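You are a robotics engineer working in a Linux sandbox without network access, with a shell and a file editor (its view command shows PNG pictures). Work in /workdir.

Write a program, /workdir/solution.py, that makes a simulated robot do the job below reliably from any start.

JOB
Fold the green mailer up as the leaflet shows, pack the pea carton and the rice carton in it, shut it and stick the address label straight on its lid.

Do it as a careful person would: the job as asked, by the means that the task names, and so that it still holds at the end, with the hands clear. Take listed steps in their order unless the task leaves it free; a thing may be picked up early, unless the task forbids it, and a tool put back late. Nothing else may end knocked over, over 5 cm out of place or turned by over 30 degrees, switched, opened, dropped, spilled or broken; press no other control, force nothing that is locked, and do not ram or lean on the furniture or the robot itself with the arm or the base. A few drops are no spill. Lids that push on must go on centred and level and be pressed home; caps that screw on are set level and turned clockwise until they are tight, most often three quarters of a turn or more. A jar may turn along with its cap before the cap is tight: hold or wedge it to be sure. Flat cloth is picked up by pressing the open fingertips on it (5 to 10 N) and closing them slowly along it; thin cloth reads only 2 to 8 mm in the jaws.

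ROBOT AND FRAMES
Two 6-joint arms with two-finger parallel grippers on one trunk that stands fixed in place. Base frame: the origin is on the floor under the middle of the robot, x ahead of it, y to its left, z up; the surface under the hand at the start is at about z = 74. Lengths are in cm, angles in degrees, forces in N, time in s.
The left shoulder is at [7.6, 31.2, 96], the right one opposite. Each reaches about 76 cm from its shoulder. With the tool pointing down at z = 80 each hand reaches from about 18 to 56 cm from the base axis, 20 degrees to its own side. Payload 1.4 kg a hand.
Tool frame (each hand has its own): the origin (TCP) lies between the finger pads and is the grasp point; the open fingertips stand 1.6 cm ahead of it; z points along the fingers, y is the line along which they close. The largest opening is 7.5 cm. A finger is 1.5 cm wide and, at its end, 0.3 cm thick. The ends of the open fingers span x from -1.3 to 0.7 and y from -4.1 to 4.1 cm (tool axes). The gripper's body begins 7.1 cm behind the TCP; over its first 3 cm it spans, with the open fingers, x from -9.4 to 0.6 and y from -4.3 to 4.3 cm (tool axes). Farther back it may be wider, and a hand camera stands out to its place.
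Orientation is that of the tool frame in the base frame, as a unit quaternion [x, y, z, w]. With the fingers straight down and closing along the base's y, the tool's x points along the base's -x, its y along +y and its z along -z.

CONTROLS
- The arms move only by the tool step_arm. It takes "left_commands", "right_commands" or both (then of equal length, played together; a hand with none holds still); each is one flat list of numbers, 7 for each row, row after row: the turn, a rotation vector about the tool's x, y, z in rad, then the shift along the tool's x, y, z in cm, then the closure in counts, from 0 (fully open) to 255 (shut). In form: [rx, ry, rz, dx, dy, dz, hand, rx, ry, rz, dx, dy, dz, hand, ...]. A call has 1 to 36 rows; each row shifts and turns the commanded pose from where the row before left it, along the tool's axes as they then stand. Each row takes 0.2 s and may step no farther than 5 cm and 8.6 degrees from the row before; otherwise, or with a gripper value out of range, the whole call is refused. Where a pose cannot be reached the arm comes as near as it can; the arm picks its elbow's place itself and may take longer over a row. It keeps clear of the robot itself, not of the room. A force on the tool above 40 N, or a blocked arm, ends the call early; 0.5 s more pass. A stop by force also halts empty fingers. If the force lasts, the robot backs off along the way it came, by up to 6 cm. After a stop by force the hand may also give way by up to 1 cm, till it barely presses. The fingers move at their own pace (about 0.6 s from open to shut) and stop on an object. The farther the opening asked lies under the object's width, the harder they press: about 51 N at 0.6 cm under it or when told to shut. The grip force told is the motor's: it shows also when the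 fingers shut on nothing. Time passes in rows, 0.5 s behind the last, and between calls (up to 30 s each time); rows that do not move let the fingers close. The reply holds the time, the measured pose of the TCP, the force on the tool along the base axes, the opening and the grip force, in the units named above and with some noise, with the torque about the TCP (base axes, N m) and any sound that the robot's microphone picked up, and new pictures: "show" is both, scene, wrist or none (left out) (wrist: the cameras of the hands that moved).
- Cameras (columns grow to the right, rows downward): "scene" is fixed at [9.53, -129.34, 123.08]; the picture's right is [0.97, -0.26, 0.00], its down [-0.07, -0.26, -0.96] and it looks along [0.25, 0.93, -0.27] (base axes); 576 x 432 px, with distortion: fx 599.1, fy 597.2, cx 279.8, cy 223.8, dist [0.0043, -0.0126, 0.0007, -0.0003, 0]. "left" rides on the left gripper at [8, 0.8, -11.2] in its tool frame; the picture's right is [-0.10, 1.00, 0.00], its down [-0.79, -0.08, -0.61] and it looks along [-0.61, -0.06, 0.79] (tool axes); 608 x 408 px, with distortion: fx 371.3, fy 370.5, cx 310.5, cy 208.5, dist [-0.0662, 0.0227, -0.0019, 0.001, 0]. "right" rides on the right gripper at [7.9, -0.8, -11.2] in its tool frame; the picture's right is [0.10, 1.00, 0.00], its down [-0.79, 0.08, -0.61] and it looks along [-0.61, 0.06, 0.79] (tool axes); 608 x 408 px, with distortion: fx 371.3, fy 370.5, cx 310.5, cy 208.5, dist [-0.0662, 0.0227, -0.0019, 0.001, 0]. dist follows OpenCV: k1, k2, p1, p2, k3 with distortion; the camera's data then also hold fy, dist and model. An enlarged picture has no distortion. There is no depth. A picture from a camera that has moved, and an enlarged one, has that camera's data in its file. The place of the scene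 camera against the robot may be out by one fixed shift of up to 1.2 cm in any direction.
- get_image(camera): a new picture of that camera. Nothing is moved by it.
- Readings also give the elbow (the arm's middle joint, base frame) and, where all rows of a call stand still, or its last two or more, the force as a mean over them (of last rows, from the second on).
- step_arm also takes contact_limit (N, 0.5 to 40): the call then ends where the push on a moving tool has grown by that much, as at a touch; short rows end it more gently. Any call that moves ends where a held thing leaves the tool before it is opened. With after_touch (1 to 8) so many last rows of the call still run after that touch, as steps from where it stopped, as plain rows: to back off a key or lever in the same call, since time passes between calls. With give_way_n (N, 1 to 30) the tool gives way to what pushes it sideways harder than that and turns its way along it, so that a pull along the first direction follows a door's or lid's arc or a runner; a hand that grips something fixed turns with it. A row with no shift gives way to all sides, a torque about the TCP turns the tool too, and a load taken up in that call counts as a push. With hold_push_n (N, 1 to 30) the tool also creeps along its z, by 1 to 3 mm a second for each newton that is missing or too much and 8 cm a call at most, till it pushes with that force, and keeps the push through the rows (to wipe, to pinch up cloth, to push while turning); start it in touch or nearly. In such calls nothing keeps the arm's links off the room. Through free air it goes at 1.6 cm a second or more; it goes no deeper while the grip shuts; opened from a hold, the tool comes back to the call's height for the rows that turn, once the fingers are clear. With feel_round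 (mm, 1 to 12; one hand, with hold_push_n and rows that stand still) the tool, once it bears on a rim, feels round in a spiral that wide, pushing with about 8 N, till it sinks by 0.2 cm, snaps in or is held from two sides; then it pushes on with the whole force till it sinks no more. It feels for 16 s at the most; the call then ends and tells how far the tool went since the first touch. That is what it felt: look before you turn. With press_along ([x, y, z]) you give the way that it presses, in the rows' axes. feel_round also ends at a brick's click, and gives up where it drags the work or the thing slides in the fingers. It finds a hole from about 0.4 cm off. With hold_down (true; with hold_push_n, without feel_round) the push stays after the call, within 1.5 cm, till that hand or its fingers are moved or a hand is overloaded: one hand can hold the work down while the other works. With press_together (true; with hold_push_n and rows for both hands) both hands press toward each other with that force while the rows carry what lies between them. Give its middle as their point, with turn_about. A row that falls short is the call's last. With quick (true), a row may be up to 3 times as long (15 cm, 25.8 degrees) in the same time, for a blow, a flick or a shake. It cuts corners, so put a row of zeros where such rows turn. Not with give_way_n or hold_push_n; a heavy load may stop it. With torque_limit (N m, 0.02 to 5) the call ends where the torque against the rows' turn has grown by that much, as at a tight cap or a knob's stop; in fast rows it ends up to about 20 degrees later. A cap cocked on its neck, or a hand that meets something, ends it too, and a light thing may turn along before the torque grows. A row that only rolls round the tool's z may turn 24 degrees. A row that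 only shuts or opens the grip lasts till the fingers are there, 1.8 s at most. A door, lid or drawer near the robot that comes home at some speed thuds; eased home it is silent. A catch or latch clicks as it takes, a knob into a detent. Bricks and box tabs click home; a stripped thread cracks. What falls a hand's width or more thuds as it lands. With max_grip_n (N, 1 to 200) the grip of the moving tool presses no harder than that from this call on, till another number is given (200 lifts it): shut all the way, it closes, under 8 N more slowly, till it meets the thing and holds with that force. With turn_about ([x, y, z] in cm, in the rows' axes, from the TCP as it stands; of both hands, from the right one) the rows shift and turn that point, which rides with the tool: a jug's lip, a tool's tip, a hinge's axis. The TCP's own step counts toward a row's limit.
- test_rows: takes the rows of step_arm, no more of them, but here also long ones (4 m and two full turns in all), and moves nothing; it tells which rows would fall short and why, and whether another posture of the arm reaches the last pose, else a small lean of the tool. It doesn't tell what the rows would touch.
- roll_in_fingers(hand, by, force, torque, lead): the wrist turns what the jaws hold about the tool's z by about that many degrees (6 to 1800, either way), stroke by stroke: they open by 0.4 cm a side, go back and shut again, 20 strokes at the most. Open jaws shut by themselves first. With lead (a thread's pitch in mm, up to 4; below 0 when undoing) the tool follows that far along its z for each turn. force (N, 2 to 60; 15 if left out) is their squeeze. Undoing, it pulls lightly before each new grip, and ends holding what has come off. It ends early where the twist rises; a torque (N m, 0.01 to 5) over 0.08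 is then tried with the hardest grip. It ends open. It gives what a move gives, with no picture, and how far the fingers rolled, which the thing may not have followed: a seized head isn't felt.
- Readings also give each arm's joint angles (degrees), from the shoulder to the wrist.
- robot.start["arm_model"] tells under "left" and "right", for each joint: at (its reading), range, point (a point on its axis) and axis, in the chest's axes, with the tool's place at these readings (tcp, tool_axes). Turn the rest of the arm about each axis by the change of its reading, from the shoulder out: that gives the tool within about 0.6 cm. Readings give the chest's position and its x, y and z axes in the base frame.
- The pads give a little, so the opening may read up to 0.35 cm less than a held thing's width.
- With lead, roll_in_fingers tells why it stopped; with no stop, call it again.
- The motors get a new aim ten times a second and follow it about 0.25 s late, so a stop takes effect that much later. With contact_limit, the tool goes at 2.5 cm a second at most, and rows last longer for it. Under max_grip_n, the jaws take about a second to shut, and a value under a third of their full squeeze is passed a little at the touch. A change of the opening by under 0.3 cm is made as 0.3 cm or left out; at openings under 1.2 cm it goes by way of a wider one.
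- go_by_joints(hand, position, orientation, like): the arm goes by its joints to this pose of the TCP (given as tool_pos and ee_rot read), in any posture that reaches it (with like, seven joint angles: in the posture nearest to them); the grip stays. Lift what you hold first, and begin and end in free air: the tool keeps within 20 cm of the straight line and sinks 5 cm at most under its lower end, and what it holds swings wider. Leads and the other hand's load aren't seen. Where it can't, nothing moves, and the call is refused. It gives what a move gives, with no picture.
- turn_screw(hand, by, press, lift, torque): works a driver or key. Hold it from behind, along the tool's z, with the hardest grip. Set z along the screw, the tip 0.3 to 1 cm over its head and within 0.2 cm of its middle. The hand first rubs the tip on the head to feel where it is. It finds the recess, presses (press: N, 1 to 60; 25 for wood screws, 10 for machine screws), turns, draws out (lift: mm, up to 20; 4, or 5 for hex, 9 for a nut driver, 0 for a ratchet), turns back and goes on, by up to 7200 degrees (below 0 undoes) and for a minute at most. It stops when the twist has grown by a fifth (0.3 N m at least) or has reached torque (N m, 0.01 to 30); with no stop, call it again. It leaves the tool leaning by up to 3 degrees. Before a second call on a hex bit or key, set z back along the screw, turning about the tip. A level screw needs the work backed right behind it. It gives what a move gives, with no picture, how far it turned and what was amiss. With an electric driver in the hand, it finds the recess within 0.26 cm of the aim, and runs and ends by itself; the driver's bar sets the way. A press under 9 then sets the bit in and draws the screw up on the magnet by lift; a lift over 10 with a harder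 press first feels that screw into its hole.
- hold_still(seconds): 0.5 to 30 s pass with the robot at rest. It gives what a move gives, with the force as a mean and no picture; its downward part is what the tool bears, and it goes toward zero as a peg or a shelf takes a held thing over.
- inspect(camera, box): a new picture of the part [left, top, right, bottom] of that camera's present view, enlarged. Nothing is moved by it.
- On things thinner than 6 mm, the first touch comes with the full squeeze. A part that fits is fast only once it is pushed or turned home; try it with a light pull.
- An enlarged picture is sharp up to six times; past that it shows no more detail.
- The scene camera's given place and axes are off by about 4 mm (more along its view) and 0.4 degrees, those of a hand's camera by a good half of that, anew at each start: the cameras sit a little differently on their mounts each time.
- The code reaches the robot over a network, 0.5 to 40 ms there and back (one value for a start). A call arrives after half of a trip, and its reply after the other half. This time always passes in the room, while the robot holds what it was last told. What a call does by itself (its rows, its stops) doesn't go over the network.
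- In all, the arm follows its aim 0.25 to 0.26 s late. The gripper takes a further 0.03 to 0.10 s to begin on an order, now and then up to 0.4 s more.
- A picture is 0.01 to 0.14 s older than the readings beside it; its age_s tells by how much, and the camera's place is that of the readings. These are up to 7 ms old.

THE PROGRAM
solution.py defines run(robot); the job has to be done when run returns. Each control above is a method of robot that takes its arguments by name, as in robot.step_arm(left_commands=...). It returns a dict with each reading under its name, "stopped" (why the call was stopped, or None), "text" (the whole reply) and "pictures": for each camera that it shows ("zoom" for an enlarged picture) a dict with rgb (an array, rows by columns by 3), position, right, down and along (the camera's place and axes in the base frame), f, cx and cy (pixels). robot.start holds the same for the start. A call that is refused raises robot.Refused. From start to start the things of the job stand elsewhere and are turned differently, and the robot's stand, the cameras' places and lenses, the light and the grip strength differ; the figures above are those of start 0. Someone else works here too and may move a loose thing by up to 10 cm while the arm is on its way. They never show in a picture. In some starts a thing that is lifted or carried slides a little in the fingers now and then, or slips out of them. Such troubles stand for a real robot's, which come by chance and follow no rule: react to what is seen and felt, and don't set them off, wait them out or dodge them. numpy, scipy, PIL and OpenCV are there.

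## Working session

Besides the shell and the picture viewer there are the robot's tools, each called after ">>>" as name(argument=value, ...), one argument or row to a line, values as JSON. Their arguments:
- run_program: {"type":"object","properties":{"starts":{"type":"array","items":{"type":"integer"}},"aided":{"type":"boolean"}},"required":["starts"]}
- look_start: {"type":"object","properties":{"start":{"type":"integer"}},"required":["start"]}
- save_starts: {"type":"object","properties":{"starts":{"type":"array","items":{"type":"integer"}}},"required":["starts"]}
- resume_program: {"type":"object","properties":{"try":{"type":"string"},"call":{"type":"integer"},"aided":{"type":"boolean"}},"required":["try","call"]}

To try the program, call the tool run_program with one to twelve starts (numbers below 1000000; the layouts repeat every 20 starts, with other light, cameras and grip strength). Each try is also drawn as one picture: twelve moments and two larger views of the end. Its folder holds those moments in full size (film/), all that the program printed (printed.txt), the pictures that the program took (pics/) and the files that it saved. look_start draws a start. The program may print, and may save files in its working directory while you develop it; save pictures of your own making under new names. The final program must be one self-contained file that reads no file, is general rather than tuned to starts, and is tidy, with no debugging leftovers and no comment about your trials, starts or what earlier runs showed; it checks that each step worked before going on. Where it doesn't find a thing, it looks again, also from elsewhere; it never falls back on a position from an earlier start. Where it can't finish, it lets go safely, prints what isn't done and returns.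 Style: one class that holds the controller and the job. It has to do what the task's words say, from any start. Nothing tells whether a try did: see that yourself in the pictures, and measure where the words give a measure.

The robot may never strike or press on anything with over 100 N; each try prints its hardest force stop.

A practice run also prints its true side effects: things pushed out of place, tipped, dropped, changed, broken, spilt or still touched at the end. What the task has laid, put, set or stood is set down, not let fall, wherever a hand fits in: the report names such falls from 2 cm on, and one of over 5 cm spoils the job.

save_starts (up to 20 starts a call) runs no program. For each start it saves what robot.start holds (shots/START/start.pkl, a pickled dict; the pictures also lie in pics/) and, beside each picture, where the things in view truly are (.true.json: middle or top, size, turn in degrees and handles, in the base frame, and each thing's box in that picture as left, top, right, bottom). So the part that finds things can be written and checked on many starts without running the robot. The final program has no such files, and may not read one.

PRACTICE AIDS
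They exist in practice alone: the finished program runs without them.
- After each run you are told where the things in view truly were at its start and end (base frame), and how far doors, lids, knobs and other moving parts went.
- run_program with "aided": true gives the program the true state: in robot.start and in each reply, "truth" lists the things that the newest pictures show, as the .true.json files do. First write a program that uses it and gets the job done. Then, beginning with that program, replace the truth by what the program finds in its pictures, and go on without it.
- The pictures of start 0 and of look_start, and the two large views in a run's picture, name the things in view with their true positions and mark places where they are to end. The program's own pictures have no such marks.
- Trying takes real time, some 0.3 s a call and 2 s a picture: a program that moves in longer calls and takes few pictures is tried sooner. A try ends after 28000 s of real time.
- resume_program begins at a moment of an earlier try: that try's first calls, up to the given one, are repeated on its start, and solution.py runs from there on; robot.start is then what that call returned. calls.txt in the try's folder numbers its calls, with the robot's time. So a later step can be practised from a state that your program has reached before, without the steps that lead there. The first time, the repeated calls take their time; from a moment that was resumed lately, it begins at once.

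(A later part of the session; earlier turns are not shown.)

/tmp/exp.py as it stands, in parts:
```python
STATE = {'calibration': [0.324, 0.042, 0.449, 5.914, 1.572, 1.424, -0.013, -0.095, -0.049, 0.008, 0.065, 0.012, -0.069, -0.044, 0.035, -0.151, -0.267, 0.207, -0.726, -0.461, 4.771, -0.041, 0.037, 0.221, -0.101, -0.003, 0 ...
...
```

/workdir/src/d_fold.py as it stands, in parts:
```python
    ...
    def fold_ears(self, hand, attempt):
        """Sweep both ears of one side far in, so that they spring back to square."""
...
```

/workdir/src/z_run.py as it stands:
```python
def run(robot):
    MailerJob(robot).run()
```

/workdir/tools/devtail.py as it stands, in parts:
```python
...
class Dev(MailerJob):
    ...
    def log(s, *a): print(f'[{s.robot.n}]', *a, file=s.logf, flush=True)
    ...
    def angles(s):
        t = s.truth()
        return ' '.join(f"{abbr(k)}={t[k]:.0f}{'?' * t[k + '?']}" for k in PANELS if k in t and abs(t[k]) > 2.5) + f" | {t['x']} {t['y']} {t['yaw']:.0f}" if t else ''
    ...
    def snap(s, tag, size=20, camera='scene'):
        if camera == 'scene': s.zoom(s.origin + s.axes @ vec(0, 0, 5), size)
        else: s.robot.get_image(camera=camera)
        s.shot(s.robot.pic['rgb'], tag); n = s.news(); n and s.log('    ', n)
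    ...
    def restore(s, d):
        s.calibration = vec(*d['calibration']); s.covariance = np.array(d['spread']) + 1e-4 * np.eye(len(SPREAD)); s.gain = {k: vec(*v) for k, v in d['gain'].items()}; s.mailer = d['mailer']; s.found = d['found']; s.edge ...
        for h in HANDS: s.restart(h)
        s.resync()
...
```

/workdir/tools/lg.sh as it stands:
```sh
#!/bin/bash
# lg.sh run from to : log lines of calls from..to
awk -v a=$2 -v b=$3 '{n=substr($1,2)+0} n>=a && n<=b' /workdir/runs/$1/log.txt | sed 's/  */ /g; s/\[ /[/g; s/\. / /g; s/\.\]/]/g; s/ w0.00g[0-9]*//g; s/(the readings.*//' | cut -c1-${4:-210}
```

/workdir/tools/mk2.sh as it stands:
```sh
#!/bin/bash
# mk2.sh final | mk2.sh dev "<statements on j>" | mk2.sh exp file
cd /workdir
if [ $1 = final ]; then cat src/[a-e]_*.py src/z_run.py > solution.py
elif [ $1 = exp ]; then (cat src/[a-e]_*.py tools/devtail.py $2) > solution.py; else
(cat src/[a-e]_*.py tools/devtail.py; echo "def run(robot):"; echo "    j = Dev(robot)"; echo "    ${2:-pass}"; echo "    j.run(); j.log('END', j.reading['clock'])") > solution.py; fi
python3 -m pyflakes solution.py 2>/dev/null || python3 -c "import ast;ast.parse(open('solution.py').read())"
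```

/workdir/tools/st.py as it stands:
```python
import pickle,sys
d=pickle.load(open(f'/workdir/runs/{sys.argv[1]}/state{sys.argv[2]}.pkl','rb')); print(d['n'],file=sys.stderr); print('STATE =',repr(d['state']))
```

```bash
cd /workdir; n=$(grep "STEP 10" runs/085_start107/log.txt | head -1 | tr -d '[]' | cut -d' ' -f1); tools/lg.sh 085_start107 $n 400 200 | grep -v "park.both"; sed -n '/def on_lid/,/def label_grip/p' src/e_pack.py
```

```text
[281] DONE pack r fw=91? bw=89? lbe=90 lfe=90 lw=90 lt=82 li=97 rbe=90? rfe=90 rw=90 rt=80 ri=99 | 39.9 -6.8 -2
[281] STEP 10 crease_wings 0 t 557.6 real 1146
[282] crease_wings.both L[6.1 -11.4 12.3] d[-0 -0.1 -0.2] F[-1 0 2] w0.21g51 a0 R[6.2 -11.2 12.3] d[0 0.1 -0.2] F[-4 0 1] w0.21g51 a0 
[283] crease_wings.both L[4.2 -9.9 12.4] d[-0.1 0.1 -0.1] F[-6 -5 0] w0.21g51 a1 R[4.1 -9.9 12.3] d[-0.1 0 -0.2] F[3 0 1] w0.21g51 a0 >> rG=68 lG=70
[284] crease_wings L[4.4 -10 12.5] d[0.1 0 0 ] F[4 4 0] w0.21g51 a0 R[4.2 -10.1 12.3] d[-0.1 -0.1 -0.2] F[2 1 0] w0.21g51 a0 >> x=40.1
[285] crease_wings L[4.4 -10 12.4] d[0.1 0 -0.1] F[1 1 2] w0.21g51 a0 R[4.5 -10.1 12.4] d[0.2 -0.1 -0.1] F[2 2 -1] w0.21g51 a0 >> rice[40.3, -2.5, 75.7]176.0/0
[286] crease_wings.both L[0.8 -12.6 16.6] d[0.3 -0 0.1] F[5 3 0] w4.00g0 a0 R[0.7 -12.4 16.6] d[0.1 0.1 0.1] F[4 2 -1] w4.00g0 a0 >> rG=53 lG=54
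[290] LOOK True err 0.11 -0.06 0.0 lG=58 rG=61 b=0 || true fw=91? bw=89? lbe=90 lfe=90 lw=90 lt=82 li=97 lG=54 rbe=90? rfe=90 rw=90 rt=80 ri=99 rG=53 | 40.2 -6.8 -3
[290] DONE crease_wings fw=91? bw=89? lbe=90 lfe=90 lw=90 lt=82 li=97 lG=54 rbe=90? rfe=90 rw=90 rt=80 ri=99 rG=53 | 40.2 -6.8 -3
[290] STEP 11 fold_wing r 0 t 581.1 real 1207
[291] hold_carton L[-2.7 -6.1 13 ] d[0.3 0.1 0 ] F[-4 -5 -1] a0 R[-0 -24.1 17.1] d[-0 -0.1 0.1] F[-2 2 -1] w4.00g0 a0 
[292] hold_carton.press L[-1.5 -3.2 5.4] d[0.5 0.2 0.3] F[-1 -1 2] a0 
[293] hold_carton.press L[-2.1 -3.3 3.3] d[-0.1 0.1 0.2] F[-2 -2 18] a0 
[294] fold_wing R[4.9 -6.3 13.1] d[0 0.1 0.4] F[-4 -2 0] w1.38g1 a1 >> rG=160
[296] fold_wing R[2.8 -15.3 12.8] d[-0.2 0.1 0.1] F[-3 0 0] w5.28g0 a0 >> rG=90
[297] fold_wing L[-1.8 -3.3 12.7] d[0.2 0 0.1] F[1 -2 -2] a1 
[301] LOOK True err 0.19 -0.03 -0.1 rG=81 b=0 || true fw=90? bw=90? lbe=90? lfe=90 lw=90 lt=82 li=97 lG=54 rbe=90? rfe=90 rw=90 rt=80 ri=99 rG=89 | 40.2 -6.8 -3
[301] FAILED fold_wing r fw=90? bw=90? lbe=90? lfe=90 lw=90 lt=82 li=97 lG=54 rbe=90? rfe=90 rw=90 rt=80 ri=99 rG=89 | 40.2 -6.8 -3
[301] STEP 11 fold_wing r 1 t 603.8 real 1256
[302] hold_carton L[-2.9 -6.3 13.1] d[0.1 -0.1 0.1] F[-4 -3 0] a0 R[0 -24 16.8] d[0 0 -0.2] F[-3 2 0] w3.98g0 a0 
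[303] hold_carton.press L[-1.9 -3.4 5.3] d[0.1 0 0.2] F[1 0 1] a0 
[304] hold_carton.press L[-2.2 -3.5 3.3] d[-0.2 -0.1 0.2] F[-3 -3 19] a1 
[305] fold_wing R[4.9 -5.9 13.1] d[-0 0.4 0.4] F[2 -2 0] w1.27g1 a1 >> rG=164
[307] fold_wing R[3 -15.5 12.6] d[0 -0 -0.1] F[1 1 1] w5.30g0 a0 >> rG=93
[308] fold_wing L[-2 -3.2 12.5] d[0.1 0.2 -0.1] F[1 -1 -3] a0 
[312] LOOK True err 0.11 -0.01 -0.1 rG=80 b=0 || true fw=90? bw=90? lbe=90 lfe=90 lw=90 lt=82 li=97 lG=54 rbe=90? rfe=90 rw=90 rt=80 ri=99 rG=93 | 40.3 -6.8 -3
[312] FAILED fold_wing r fw=90? bw=90? lbe=90 lfe=90 lw=90 lt=82 li=97 lG=54 rbe=90? rfe=90 rw=90 rt=80 ri=99 rG=93 | 40.3 -6.8 -3
[312] STEP 11 fold_wing r 2 t 626.5 real 1306
[313] hold_carton L[-3.1 -6 13.1] d[-0.1 0.2 0.1] F[-3 -4 -1] a0 R[0.2 -24 16.9] d[0.2 -0 -0.1] F[-3 2 0] w3.98g0 a0 
[314] hold_carton.press L[-1.7 -3.1 5.3] d[0.3 0.3 0.2] F[0 1 3] a0 
[315] hold_carton.press L[-2.2 -3.3 3.3] d[-0.2 0.1 0.2] F[-3 -3 18] a1 
[316] fold_wing R[4.9 -5.9 13.2] d[-0 0.5 0.5] F[-6 -1 0] w1.27g1 a2 >> rG=164
[318] fold_wing R[2.9 -15.7 12.8] d[-0.1 -0.3 0.1] F[-3 3 0] w5.28g0 a0 >> rG=95
[319] fold_wing L[-1.9 -3 12.8] d[0.2 0.3 0.2] F[0 0 -2] a0 
[323] LOOK True err 0.12 -0.04 -0.2 rG=79 b=0 || true fw=90? bw=90? lbe=90 lfe=90 lw=90 lt=82 li=97 lG=54 rbe=90? rfe=90 rw=90 rt=80 ri=99 rG=95 | 40.3 -6.8 -3
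[323] FAILED fold_wing r fw=90? bw=90? lbe=90 lfe=90 lw=90 lt=82 li=97 lG=54 rbe=90? rfe=90 rw=90 rt=80 ri=99 rG=95 | 40.3 -6.8 -3
[324] retreat L[-3.1 -19 24.6] d[0.1 0 0.1] F[-3 -2 -3] w7.49g0 a0 R[-3.6 -19.2 24.2] d[0.1 0.1 -0.1] F[0 1 -2] w7.49g0 a0 
[325] END 651.9
    def on_lid(opening, along, ahead, v):
        """A point so far along the lid and so far before its inside, with the lid open by an angle."""
        return vec(6.15 - along * cosd(opening) - ahead * sind(opening), v,
                   5.5 + along * sind(opening) - ahead * cosd(opening))

    def crease_wings(self, attempt):
        """Pinch both wings of the upright lid and turn them forward."""
        def wing(angle, width=0.0, back=0.0, rows=2, down=0.0):
            axes = rz(-angle) @ lean(0, 48, 90)
            point = self.on_lid(90, 7, 2 * sind(angle), -9.3 - 2 * cosd(angle)) - back * axes[:, 2]
            return via(point, axes, width, rows=rows, force=(0, 0, -down))

        wings = [hand + ' wing' for hand in HANDS]
        self.loose = dict.fromkeys(wings, (0, 80))
        start = max(0.0, min(self.mailer.get(name, 0) for name in wings))
        self.both([wing(start, 5, 9), wing(start, 5, 4), wing(start, 5, rows=3), wing(start, rows=4), wing(start)])
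        self.both([wing(angle, down=2) for angle in np.linspace(start, 70, 5)[1:]])
        for first, second in (HANDS, HANDS[::-1]):
            self.move(**{first: [wing(85, down=2), wing(102, down=2), wing(102, down=2, rows=10), wing(85), wing(68)],
                         second: [wing(68, down=2)]})
        self.both([wing(60), wing(60, 4, rows=3), wing(60, 4, 6)])
        self.look(**dict.fromkeys(wings, 54))
        return all(self.mailer[name] > 30 for name in wings)

    def hold_carton(self, work):
        """The other hand holds the packed box down by a carton while the working hand starts on its way."""
        holding = lean(18, 24, 80)
        self.move(work, [via((-5, -15, 16), holding), via((-3, -6.2, 13), holding)])
        self.press(self.other, (-2, -3.4, 3.1), holding, 14, 5)

    def fold_wing(self, hand, attempt):
        """Squeeze a wing nearly flat against the lid, so that it springs back to square."""
        self.use(hand)
        self.loose = {hand + ' wing': (40, 110)}

        def wing(angle, gap, force=0.0, radius=(2.6, 2.0, 3.0)[attempt % 3], out=0.0, rows=3):
            ahead = radius * sind(angle) - 0.15 * cosd(angle)
            point = self.on_lid(90, 7.2, ahead, -9.3 - radius * cosd(angle) - 0.15 * sind(angle) - out)
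            return via(point, lean(0, 60, 90), ahead + 0.15 + gap, 1, rows, (0, force * sind(angle), 0))

        self.hold_carton([via((0, -24, 17), lean(5, 45, 90), 4)])
        self.move([wing(48, 1.3, out=8, rows=2), wing(48, 1.6, out=1.7, rows=2), wing(55, 1.6, rows=2),
                   wing(75, 1.5, 3.5), wing(95, 1.3, 6.5), wing(115, 0.8, 7), wing(135, 0.3, 7, 2.9),
                   wing(150, 0, 6, 3.2), wing(160, 0, 6, 3.2)], grip=20)
        squeezed = 0.7 < self.width() < 2.4
        self.wait(2)
        self.move([wing(140, 0.3, 3, 3.2), wing(115, 0.7, 2, 3.2), wing(95, 1.9, 0, 3.2),
                   wing(90, 1.9, 0, 3.2, 2.5, 2), wing(90, 1.9, 0, 3.2, 6, 2)], grip=200)
        self.move(other=self.rise(self.other))
        self.look(**{hand + ' wing': 90 if squeezed else 55})
        return self.mailer[hand + ' wing'] > 84

    def crease_flap(self, attempt):
        """Pinch the tuck flap from the side and fold it forward, leaning the lid back meanwhile."""
        self.use('right' if self.mailer['y'] < -4 else 'left')
        self.loose = {'flap': (0, 80), 'lid': (-20, 20), 'left wing': (60, 100), 'right wing': (60, 100)}

        def flap(angle, opening=90.0, width=0.0, out=0.0, rows=2, inward=0.0, back=0.0):
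            point = self.on_lid(opening, 12 + 2.8 * cosd(angle), 2.8 * sind(angle), -6.2 - out)
            force = inward * vec(cosd(opening), 0, -sind(opening)) + back * vec(sind(opening), 0, cosd(opening))
            return via(point, ry(opening - angle - 90) @ lean(0, 50, 90), width, rows=rows, force=force)

        start = max(0.0, self.mailer.get('flap', 0))
        self.hold_carton([via((2, -22, 21), lean(0, 45, 90), 5)])
        self.move([flap(start, width=5, out=10), flap(start, width=5, out=4), flap(start, width=5, rows=3),
                   flap(start, rows=4), flap(start)])
        pinched = self.width() > 0.1
        if pinched:
            self.move([flap(start + part * (108 - start), 90 + 30 * part, inward=2, back=5 * min(1, 0.3 + 2 * part))
                       for part in np.linspace(0.15, 1, 6)])
            self.wait(3)
            self.move([flap(88, 108, back=1.5), flap(68, 94), flap(54, 86)])
            start = 54
        self.move([flap(start, 88, 3, rows=4), flap(start, 88, 3, 6)])
        self.move(other=self.rise(self.other))
        self.look(flap=start)
        return pinched

    def lift_lid(self):
        """Hook a lid that has sprung half open under its flap and lean it far back."""
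        start = max(90 - self.mailer['lid'], 25)

        def under(opening, ahead=3.5):
            return via(self.on_lid(opening, 12, ahead, -3), lean(np.interp(opening, (40, 110), (68, 50)), 40, 90), rows=2)

        low = self.on_lid(start, 12, 4, -3)
        self.move([via((-10, -14, 19), lean(35, 40, 90)), via(low + (-8, -2, 2), lean(55, 55, 90)), under(start, 4)]
                  + [under(opening) for opening in np.linspace(start, 125, 7)[1:]], [ASIDE])
        self.wait(5)
        self.move([under(opening) for opening in (105, 85, 65, 50)]
                  + [via(self.on_lid(50, 12, 4, -3) + (-7, -5, 1), lean(55, 55, 90)), via((-10, -18, 19), lean(25, 30, 90))])
        self.look(lid=25)

    def shut_lid(self, attempt):
        """Astride the lid's ridge, bend the flap under and carry the lid down; the other hand presses it home."""
        def push(opening, inward, down):
            return inward * vec(cosd(opening), 0, -sind(opening)) - down * vec(sind(opening), 0, cosd(opening))

        def ridge(opening, angle, width, inward=0.0, above=0.0):
            point = self.on_lid(opening, 12 + 3.3 * cosd(angle) + 0.15 * sind(angle) + above,
                                3.3 * sind(angle) - 0.15 * cosd(angle), -2)
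            return via(point, lean(0, 36, 90), width, 1, 3, push(opening, inward, -0.05 * inward))

        def carried(angle, inward):
            return via(self.on_lid(angle, radius, 0, -2), lean(min(52 - angle, 36), 36, 90), width, rows=3,
                       force=push(angle, inward, np.interp(angle, (20, 50), (2, 1.2))))

        wings = {hand + ' wing': (50, 100) for hand in HANDS}
        self.loose = {'lid': (0, 90), 'flap': (40, 100), **wings}
        if self.mailer['lid'] > 85:
            return True
        if self.mailer['lid'] > 36:
            self.lift_lid()
        for hand in HANDS:
            if self.mailer['lid'] < 20 and self.mailer[hand + ' wing'] < 84:
                self.fold_wing(hand, attempt)
        self.use('right' if self.mailer['y'] < -4 else 'left')
        self.loose = {'lid': (0, 90), 'flap': (40, 100)}
        start = np.clip(90 - self.mailer['lid'], 50, 90)
        self.move([via((0, -14, 25), lean(5, 40, 90), 4), ridge(start, 55, 4, above=3.5), ridge(start, 55, 4),
                   ridge(start, 75, 4, 3)]
                  + [ridge(start + part * (min(start, 56) - start), *step) for part, step in (
                      (0.1, (90, 4, 5)), (0.35, (96, 4, 5.5)), (0.7, (102, 3.9, 5.5)), (1, (108, 3.7, 5)))], [ASIDE])
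        # The deeper the ridge sits in the jaws, the wider they stay for the flap to be bent by 120 degrees.
        place, axes = self.pose(self.work)
        u, _, z = self.local(self.work, place + 1.6 * axes[:, 2]) - self.on_lid(0, 0, 0, 0)
        radius, angle = np.hypot(u, z) - 0.1, np.degrees(np.arctan2(z, -u))
        width = np.clip(0.3 + 1.33 * (12 - radius), 2.2, 3.5)
        self.move([carried(angle, 4)] + [carried(step, 1.2) for step in np.linspace(angle, 6.5, 6)[1:]])
        pressing = lean(5, 36, 90)
        self.move(other=[via((-2, -13, 14), pressing), via((-2.5, -6.3, 10), pressing),
                         via((-2.5, -6.3, 7.5), pressing, rows=4, force=(0, 0, -2))])
        self.move(self.rise(self.work, 12, 3.5, width + 0.8) + [ASIDE])
        self.move(other=[via((-2.5, -6.3, LID_TOP), pressing, rows=rows, force=(0, 0, -15)) for rows in (6, 4)])
        self.move(other=self.rise(self.other))
        self.look(lid=90, flap=90)
        if self.mailer['lid'] < 85:
            self.see_mailer([self.view(camera) for camera in SLOT], {**self.loose, **wings})
        return self.mailer['lid'] > 85

    # ------------------------------------------------------------------ label

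    def label_grip(self, v):
```

```bash
cd /workdir; for s in 108 105 111; do grep "LOOK" runs/077_start$s/log.txt | grep -n "G=[5-9]" | sed 's/fw=.*lw=90 lt=[0-9]* li=[0-9]*//; s/rbe.*ri=[0-9?]*//' | cut -c1-150 | head -9; echo; done; tools/lg.sh 082_start102 0 34 150 | grep -v hold_base
```

```text
21:[296] LOOK True err -0.07 0.04 0.0 lG=55 rG=56 b=0 || true  lG=54  rG=54 | 42.7 3.8 11
22:[307] LOOK True err -0.02 0.02 0.3 rG=76 b=0 || true  lG=54  rG=74 | 42.8 3.9 11
23:[318] LOOK True err -0.00 -0.04 0.3 lG=96 b=0 || true  lG=94  rG=74 | 42.8 3.9 11
24:[331] LOOK True err -0.04 -0.06 0.1 tf=23 lid=-2 b=0 || true  lG=94  rG=74 | 43.1 4.0 10
25:[341] LOOK True err 0.01 0.08 -0.5 lid=14 tf=81 b=0 || true  lG=75  rG=80 | 39.8 7.7 26
26:[351] LOOK True err -0.10 0.04 -0.5 lid=14 tf=85 b=0 || true  lG=75  rG=93 | 33.6 10.7 37

19:[275] LOOK True err 0.21 -0.03 0.2 lG=58 rG=61 b=0 || true  lG=54  rG=53 | 42.7 -0.1 -3
20:[286] LOOK True err 0.28 0.03 0.2 rG=94 b=0 || true  lG=53  rG=92 | 42.7 -0.1 -3
21:[297] LOOK True err 0.27 -0.04 0.3 lG=91 b=0 || true  lG=92  rG=92 | 42.7 -0.1 -3
22:[310] LOOK True err 0.19 -0.05 0.3 tf=60 lid=2 b=0 || true  lG=92  rG=92 | 43.0 -0.1 -4
23:[323] LOOK True err 0.19 0.00 -0.0 lid=54 tf=49 b=0 || true  lG=92  rG=92 | 45.0 -0.4 -6
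24:[333] LOOK True err 0.24 -0.04 -0.3 lid=56 tf=45 b=0 || true  lG=92  rG=92 | 45.2 -0.6 -6

16:[186] LOOK True err 0.10 0.11 0.3 rw=89 rt=86 ri=96 b=0 || true lbe=88 lfe=89 rbe=87? rfe=90 rw=90 rt=80 rG=8 | 42.4 -10.1 6
17:[199] LOOK True err 0.21 0.15 0.1 b=0 || true fw=88 bw=88 lbe=88? lfe=72 lt=10  rG=8? | 42.4 -10.2 6
18:[216] LOOK True err 0.14 0.12 -0.8 lw=89 lt=90 li=97 b=0 || true   rG=8 | 42.4 -10.2 7
19:[235] LOOK True err 0.13 0.14 -0.7 b=0 || true   rG=8 | 42.5 -10.3 7
20:[255] LOOK True err 0.15 0.12 -0.8 b=0 || true   rG=8 | 42.5 -10.3 7
21:[265] LOOK True err 0.03 -0.01 -0.3 lG=54 rG=57 b=0 || true  lG=54  rG=53 | 42.9 -10.2 6
22:[276] LOOK True err 0.13 0.03 -0.4 rG=91 b=0 || true  lG=53  rG=91 | 42.9 -10.2 6
23:[287] LOOK True err 0.13 -0.08 -0.5 lG=93 b=0 || true  lG=92  rG=91 | 42.9 -10.2 6
24:[300] LOOK True err 0.08 0.13 0.0 tf=54 lid=-1 b=0 || true  lG=92  rG=91 | 43.0 -10.3 6

[4] STEP 5 fold_ears l 0 t 282.2 real 4
[8] fold_ears L[12.4 -20.2 3.8] d[0.1 -0.2 -0.2] F[-8 -1 2] a11 >> lbe=-30
[10] fold_ears L[12.2 -12.6 1.1] d[-0.1 0.1 -0.5] F[-4 -1 0] a12 
[12] fold_ears L[7.1 -12.9 1.7] d[-0.2 0.3 0.1] F[2 0 -2] a1 >> lbe=10
[14] fold_ears L[6.2 -13 2.2] d[0.2 0.5 0.6] F[3 0 -1] a2 >> lbe=32
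[16] fold_ears L[4.6 -13.1 1.7] d[0.1 0.2 0.1] F[1 -1 1] a1 >> lbe=43
[18] fold_ears L[2.7 -12.4 0.9] d[-0.6 0.1 -0.7] F[7 0 -5] a1 >> bw=76 lbe=55
[20] fold_ears L[2 -11.1 1.2] d[-0.4 0.1 -0.4] F[5 1 -3] a1 >> lbe=74
[22] fold_ears L[1.8 -9.4 1.3] d[-0.2 0.2 -0.3] F[6 1 -5] a0 >> lbe=94
[24] fold_ears L[2.2 -7.8 1.5] d[-0.1 0.1 -0.1] F[-4 -3 2] a0 >> bw=66 lbe=111
[26] fold_ears L[3.1 -6.4 1.4] d[-0.2 0.2 -0.2] F[-3 -1 2] a0 >> bw=60 lbe=127
[29] fold_ears L[1.8 -8.8 1 ] d[-0.3 -0.2 -0.6] F[2 2 -3] a1 >> bw=67 lbe=92
[31] fold_ears L[1.9 -10.6 1.1] d[-0.2 -0 -0.5] F[0 0 -2] a1 >> lbe=74
[33] fold_ears L[3.2 -12.2 3.1] d[0.3 0 0.1] F[-3 1 1] a1 
```

View /workdir/runs/082_start102/sheet0.jpg

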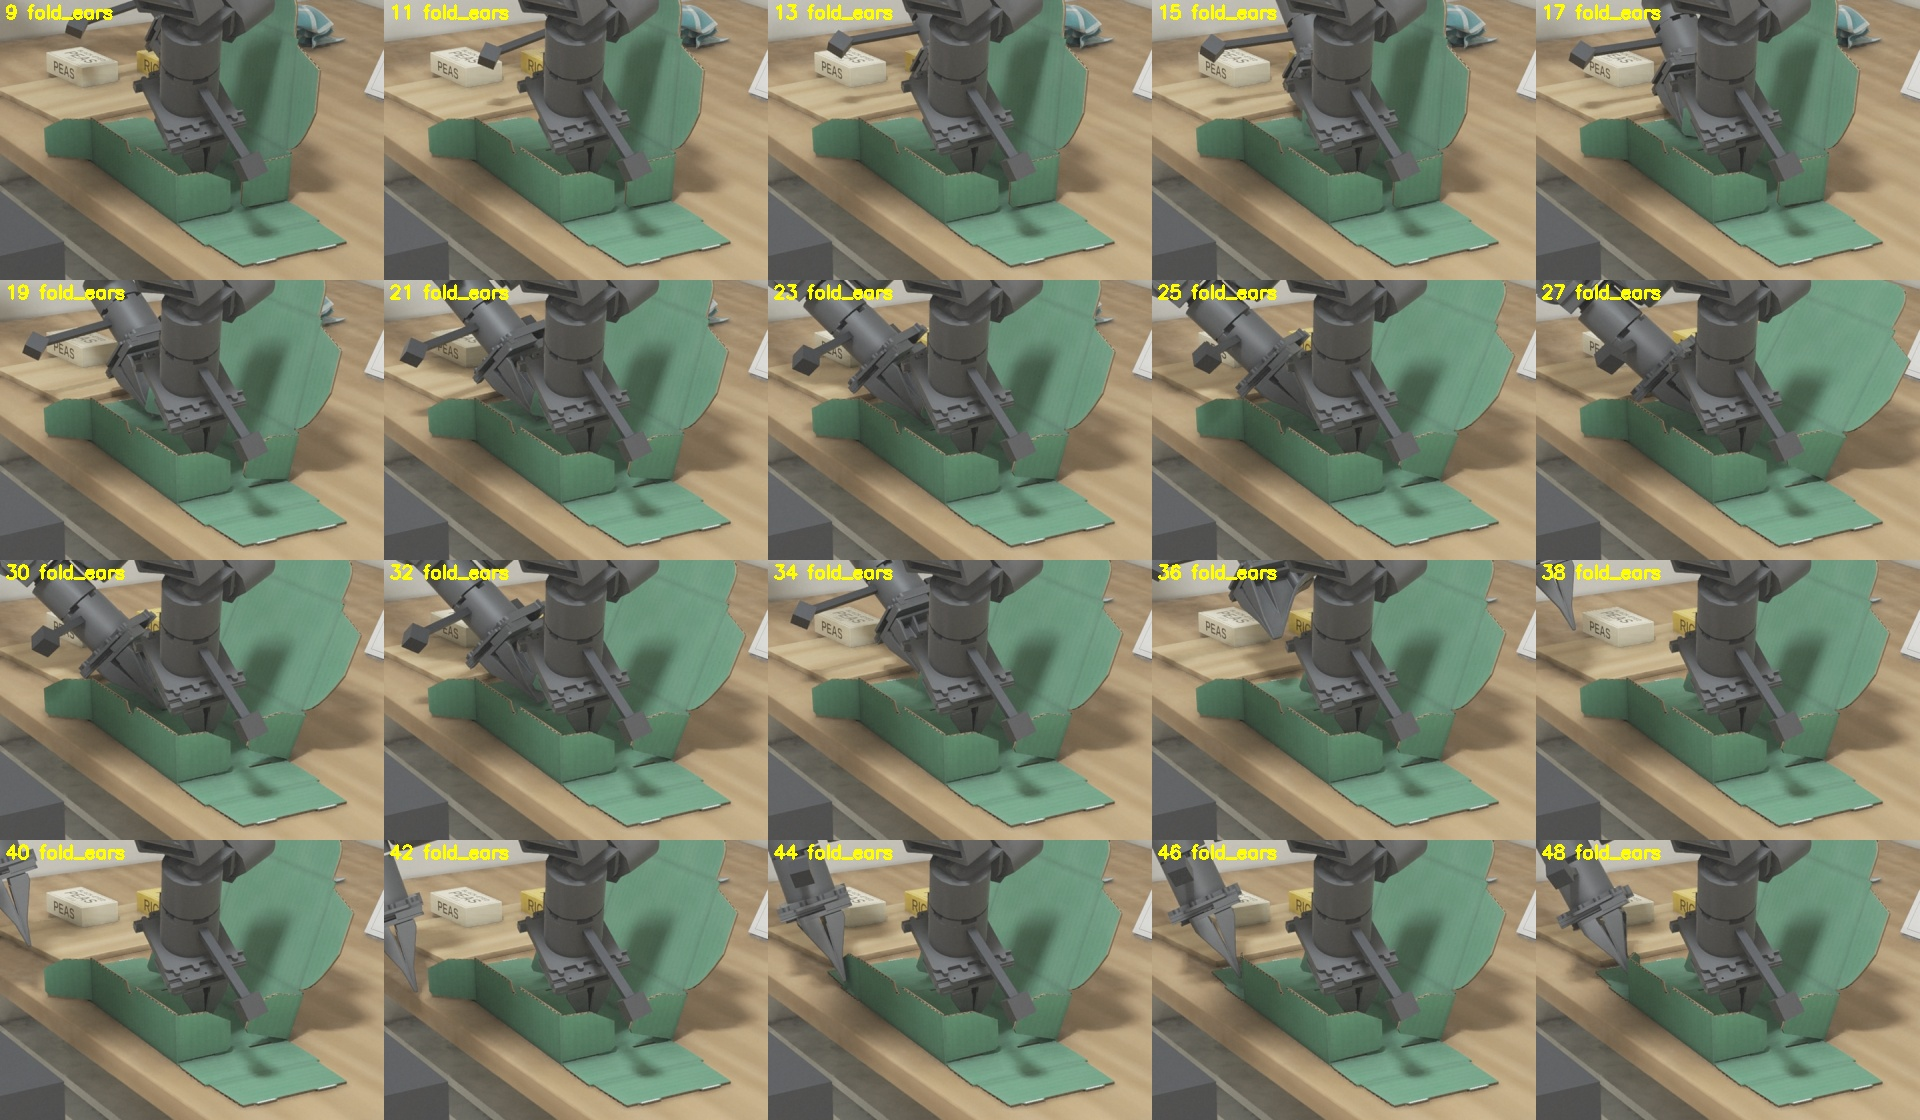

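```bash
cd /workdir; cat > tools/e_ear.py <<'E'
class Stop(Exception): pass
def run(robot):
    j = Dev(robot); j.restore(STATE); j.TRACE = True; mv = j.move
    def move(work=(), other=(), **k):
        if len(work) == 10:
            mv(work[:CUT], tag='cut'); j.snap('cut', 14); j.snap('l', camera='left'); j.snap('r', camera='right'); j.log(j.angles(), j.reading['left_joint angles'])
            for w in work[CUT:]: mv([w], tag='rest'); j.snap('rest', 14)
            raise Stop
        mv(work, other, tag='x', **{a: b for a, b in k.items() if a != 'tag'})
    j.move = move
    try: j.fold_ears('left', 0)
    except Stop: pass
CUT = 6
E
(python3 tools/st.py 085_start102 5_0; cat tools/e_ear.py) > /tmp/exp.py; tools/mk2.sh exp /tmp/exp.py
```

```text
158
```

>>> resume_program(
  try="085_start102",
  call=158,
  aided=true,
)

```text
start 102: the program ran to its end; ended at 300 s after 19 calls; force stops 0; side effects: parcel is still touched; picture: runs/092_start102/film.png
truly, at the start (base frame, cm): green mailer middle [48.4, -8.8, 74.1], turned -129.0 degrees; pea carton middle [51.5, 21.0, 76.3], turned -82.0 degrees; green mailer inside top [48.7, -9.1, 74.3], turned -129.0 degrees; rice carton middle [62.4, 22.0, 76.3], turned -89.0 degrees; address label middle [46.7, -54.3, 82.4], turned -76.0 degrees; green mailer right front ear middle [33.6, -13.2, 74.1], turned to -0.0 degrees (shut 90.0, open 0.0); green mailer right wall top middle [38.2, -21.2, 74.1], turned to 0.0 degrees (shut 90.0, open 0.0); green mailer right inner wall middle [36.4, -23.5, 74.1], turned to 0.0 degrees (shut 90.0, open 0.0); green mailer right outer wall middle [40.1, -18.9, 74.1], turned to 0.0 degrees (shut 90.0, open 0.0); green mailer front wall middle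 [41.6, -3.3, 74.1], turned to 0.0 degrees (shut 90.0, open 0.0); green mailer right back ear middle [47.0, -24.2, 74.1], turned to 0.0 degrees (shut 90.0, open 0.0); green mailer back wall middle [55.2, -14.4, 74.1], turned to -0.0 degrees (shut 90.0, open 0.0); green mailer right lid wing middle [55.0, -28.6, 74.1], turned to 0.0 degrees (shut 90.0, open 0.0); green mailer left front ear middle [49.7, 6.5, 74.1], turned to -0.0 degrees (shut 90.0, open 0.0); green mailer left outer wall middle [56.6, 1.2, 74.1], turned to 0.0 degrees (shut 90.0, open 0.0); green mailer lid middle [61.9, -19.9, 74.1], turned to 0.0 degrees (shut 90.0, open 0.0)
truly, at the end (base frame, cm): green mailer middle [44.8, -11.5, 74.1], turned -93.0 degrees; pea carton middle [51.4, 21.7, 76.3], turned -82.0 degrees; green mailer inside top [45.2, -11.5, 74.3], turned -93.0 degrees; rice carton middle [62.4, 22.0, 76.3], turned -89.0 degrees; address label middle [46.7, -54.3, 82.4], turned -76.0 degrees; green mailer left back ear middle [50.9, 0.9, 76.7], turned to 14.4 degrees (shut 90.0, open 0.0); green mailer right front ear middle [40.8, -21.2, 76.7], turned to 91.0 degrees (shut 90.0, open 0.0); green mailer right back ear middle [47.7, -21.8, 76.7], turned to 86.8 degrees (shut 90.0, open 0.0); green mailer left outer wall middle [45.5, 1.5, 74.1], turned to 0.0 degrees (shut 90.0, open 0.0); green mailer front wall middle [38.6, -11.1, 76.8], turned to 89.0 degrees (shut 90.0, open 0.0); green mailer back wall middle [51.0, -11.8, 76.8], turned to 89.6 degrees (shut 90.0, open 0.0); green mailer right outer wall middle [44.1, -24.4, 74.1], turned to 0.0 degrees (shut 90.0, open 0.0); green mailer left lid wing middle [51.5, -0.7, 85.6], turned to 2.7 degrees (shut 90.0, open 0.0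); green mailer left wall top middle [45.6, 4.5, 74.2], turned to 0.0 degrees (shut 90.0, open 0.0); green mailer right wall top middle [44.0, -27.4, 74.2], turned to 0.3 degrees (shut 90.0, open 0.0); green mailer lid middle [51.0, -11.8, 85.4], turned to 0.1 degrees (shut 90.0, open 0.0)
truly, parts that move: green mailer right front ear turns from 90 (shut) to 0 (open) degrees: -0 at the start, -71.4 to 153.5 on the way, 91 at the end; green mailer right wall top turns from 90 (shut) to 0 (open) degrees: 0 at the start, -0.3 to 0.3 on the way, 0.3 at the end; green mailer right inner wall turns from 90 (shut) to 0 (open) degrees: 0 at the start, 0 to 0.4 on the way, 0.2 at the end; green mailer right outer wall turns from 90 (shut) to 0 (open) degrees: 0 at the start, 0 to 0.2 on the way, 0 at the end; green mailer front wall turns from 90 (shut) to 0 (open) degrees: 0 at the start, 0 to 158.6 on the way, 89 at the end; green mailer right back ear turns from 90 (shut) to 0 (open) degrees: 0 at the start, -56.3 to 146.7 on the way, 86.8 at the end; green mailer back wall turns from 90 (shut) to 0 (open) degrees: -0 at the start, -0 to 155.3 on the way, 89.6 at the end; green mailer right lid wing turns from 90 (shut) to 0 (open) degrees: 0 at the start, 0 to 0.5 on the way, -0 at the end
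```

```bash
cd /workdir; tools/lg.sh 092_start102 0 90 160
```

```text
[5] x L[5.8 -24 11.6] d[-0.2 -0 -0.4] F[6 -1 1] a1 R[-0.4 -8.1 14 ] d[0.1 -0.1 -0 ] F[-4 -2 0] a0 >> x=44.8 y=-11.5 yaw=-3 lfe=-40 rfe=91 rbe=87 fw=89 bw=84
[6] x R[-0.3 -4 2.3] d[0.2 0.2 -0 ] F[0 -1 2] a0 
[7] x R[-0.8 -4.2 0.1] d[-0.3 0 -0.2] F[-1 0 16] a1 
[8] cut L[2.9 -12.1 3 ] d[-0.4 0.4 0.4] F[-1 -1 -1] a2 >> bw=90 lbe=14
[11] fw=89 bw=90 lbe=14 lfe=-40 lG=3 rbe=87 rfe=91 | 44.8 -11.5 -3 [18.7, 58.3, 0.0, 82.6, 11.8, 47.8, 36.1]
[12] rest L[1.5 -10.7 2 ] d[-0.8 0.5 -0.3] F[3 1 -3] a1 
[14] rest L[2 -9.1 2.3] d[-0 0.5 0.2] F[4 1 -2] a1 
[16] rest L[2.6 -7.6 2.3] d[0.3 0.3 0.4] F[1 -1 3] a1 
[18] rest L[4.2 -6.3 2.5] d[0.8 0.3 0.9] F[-3 -2 2] a2 
```

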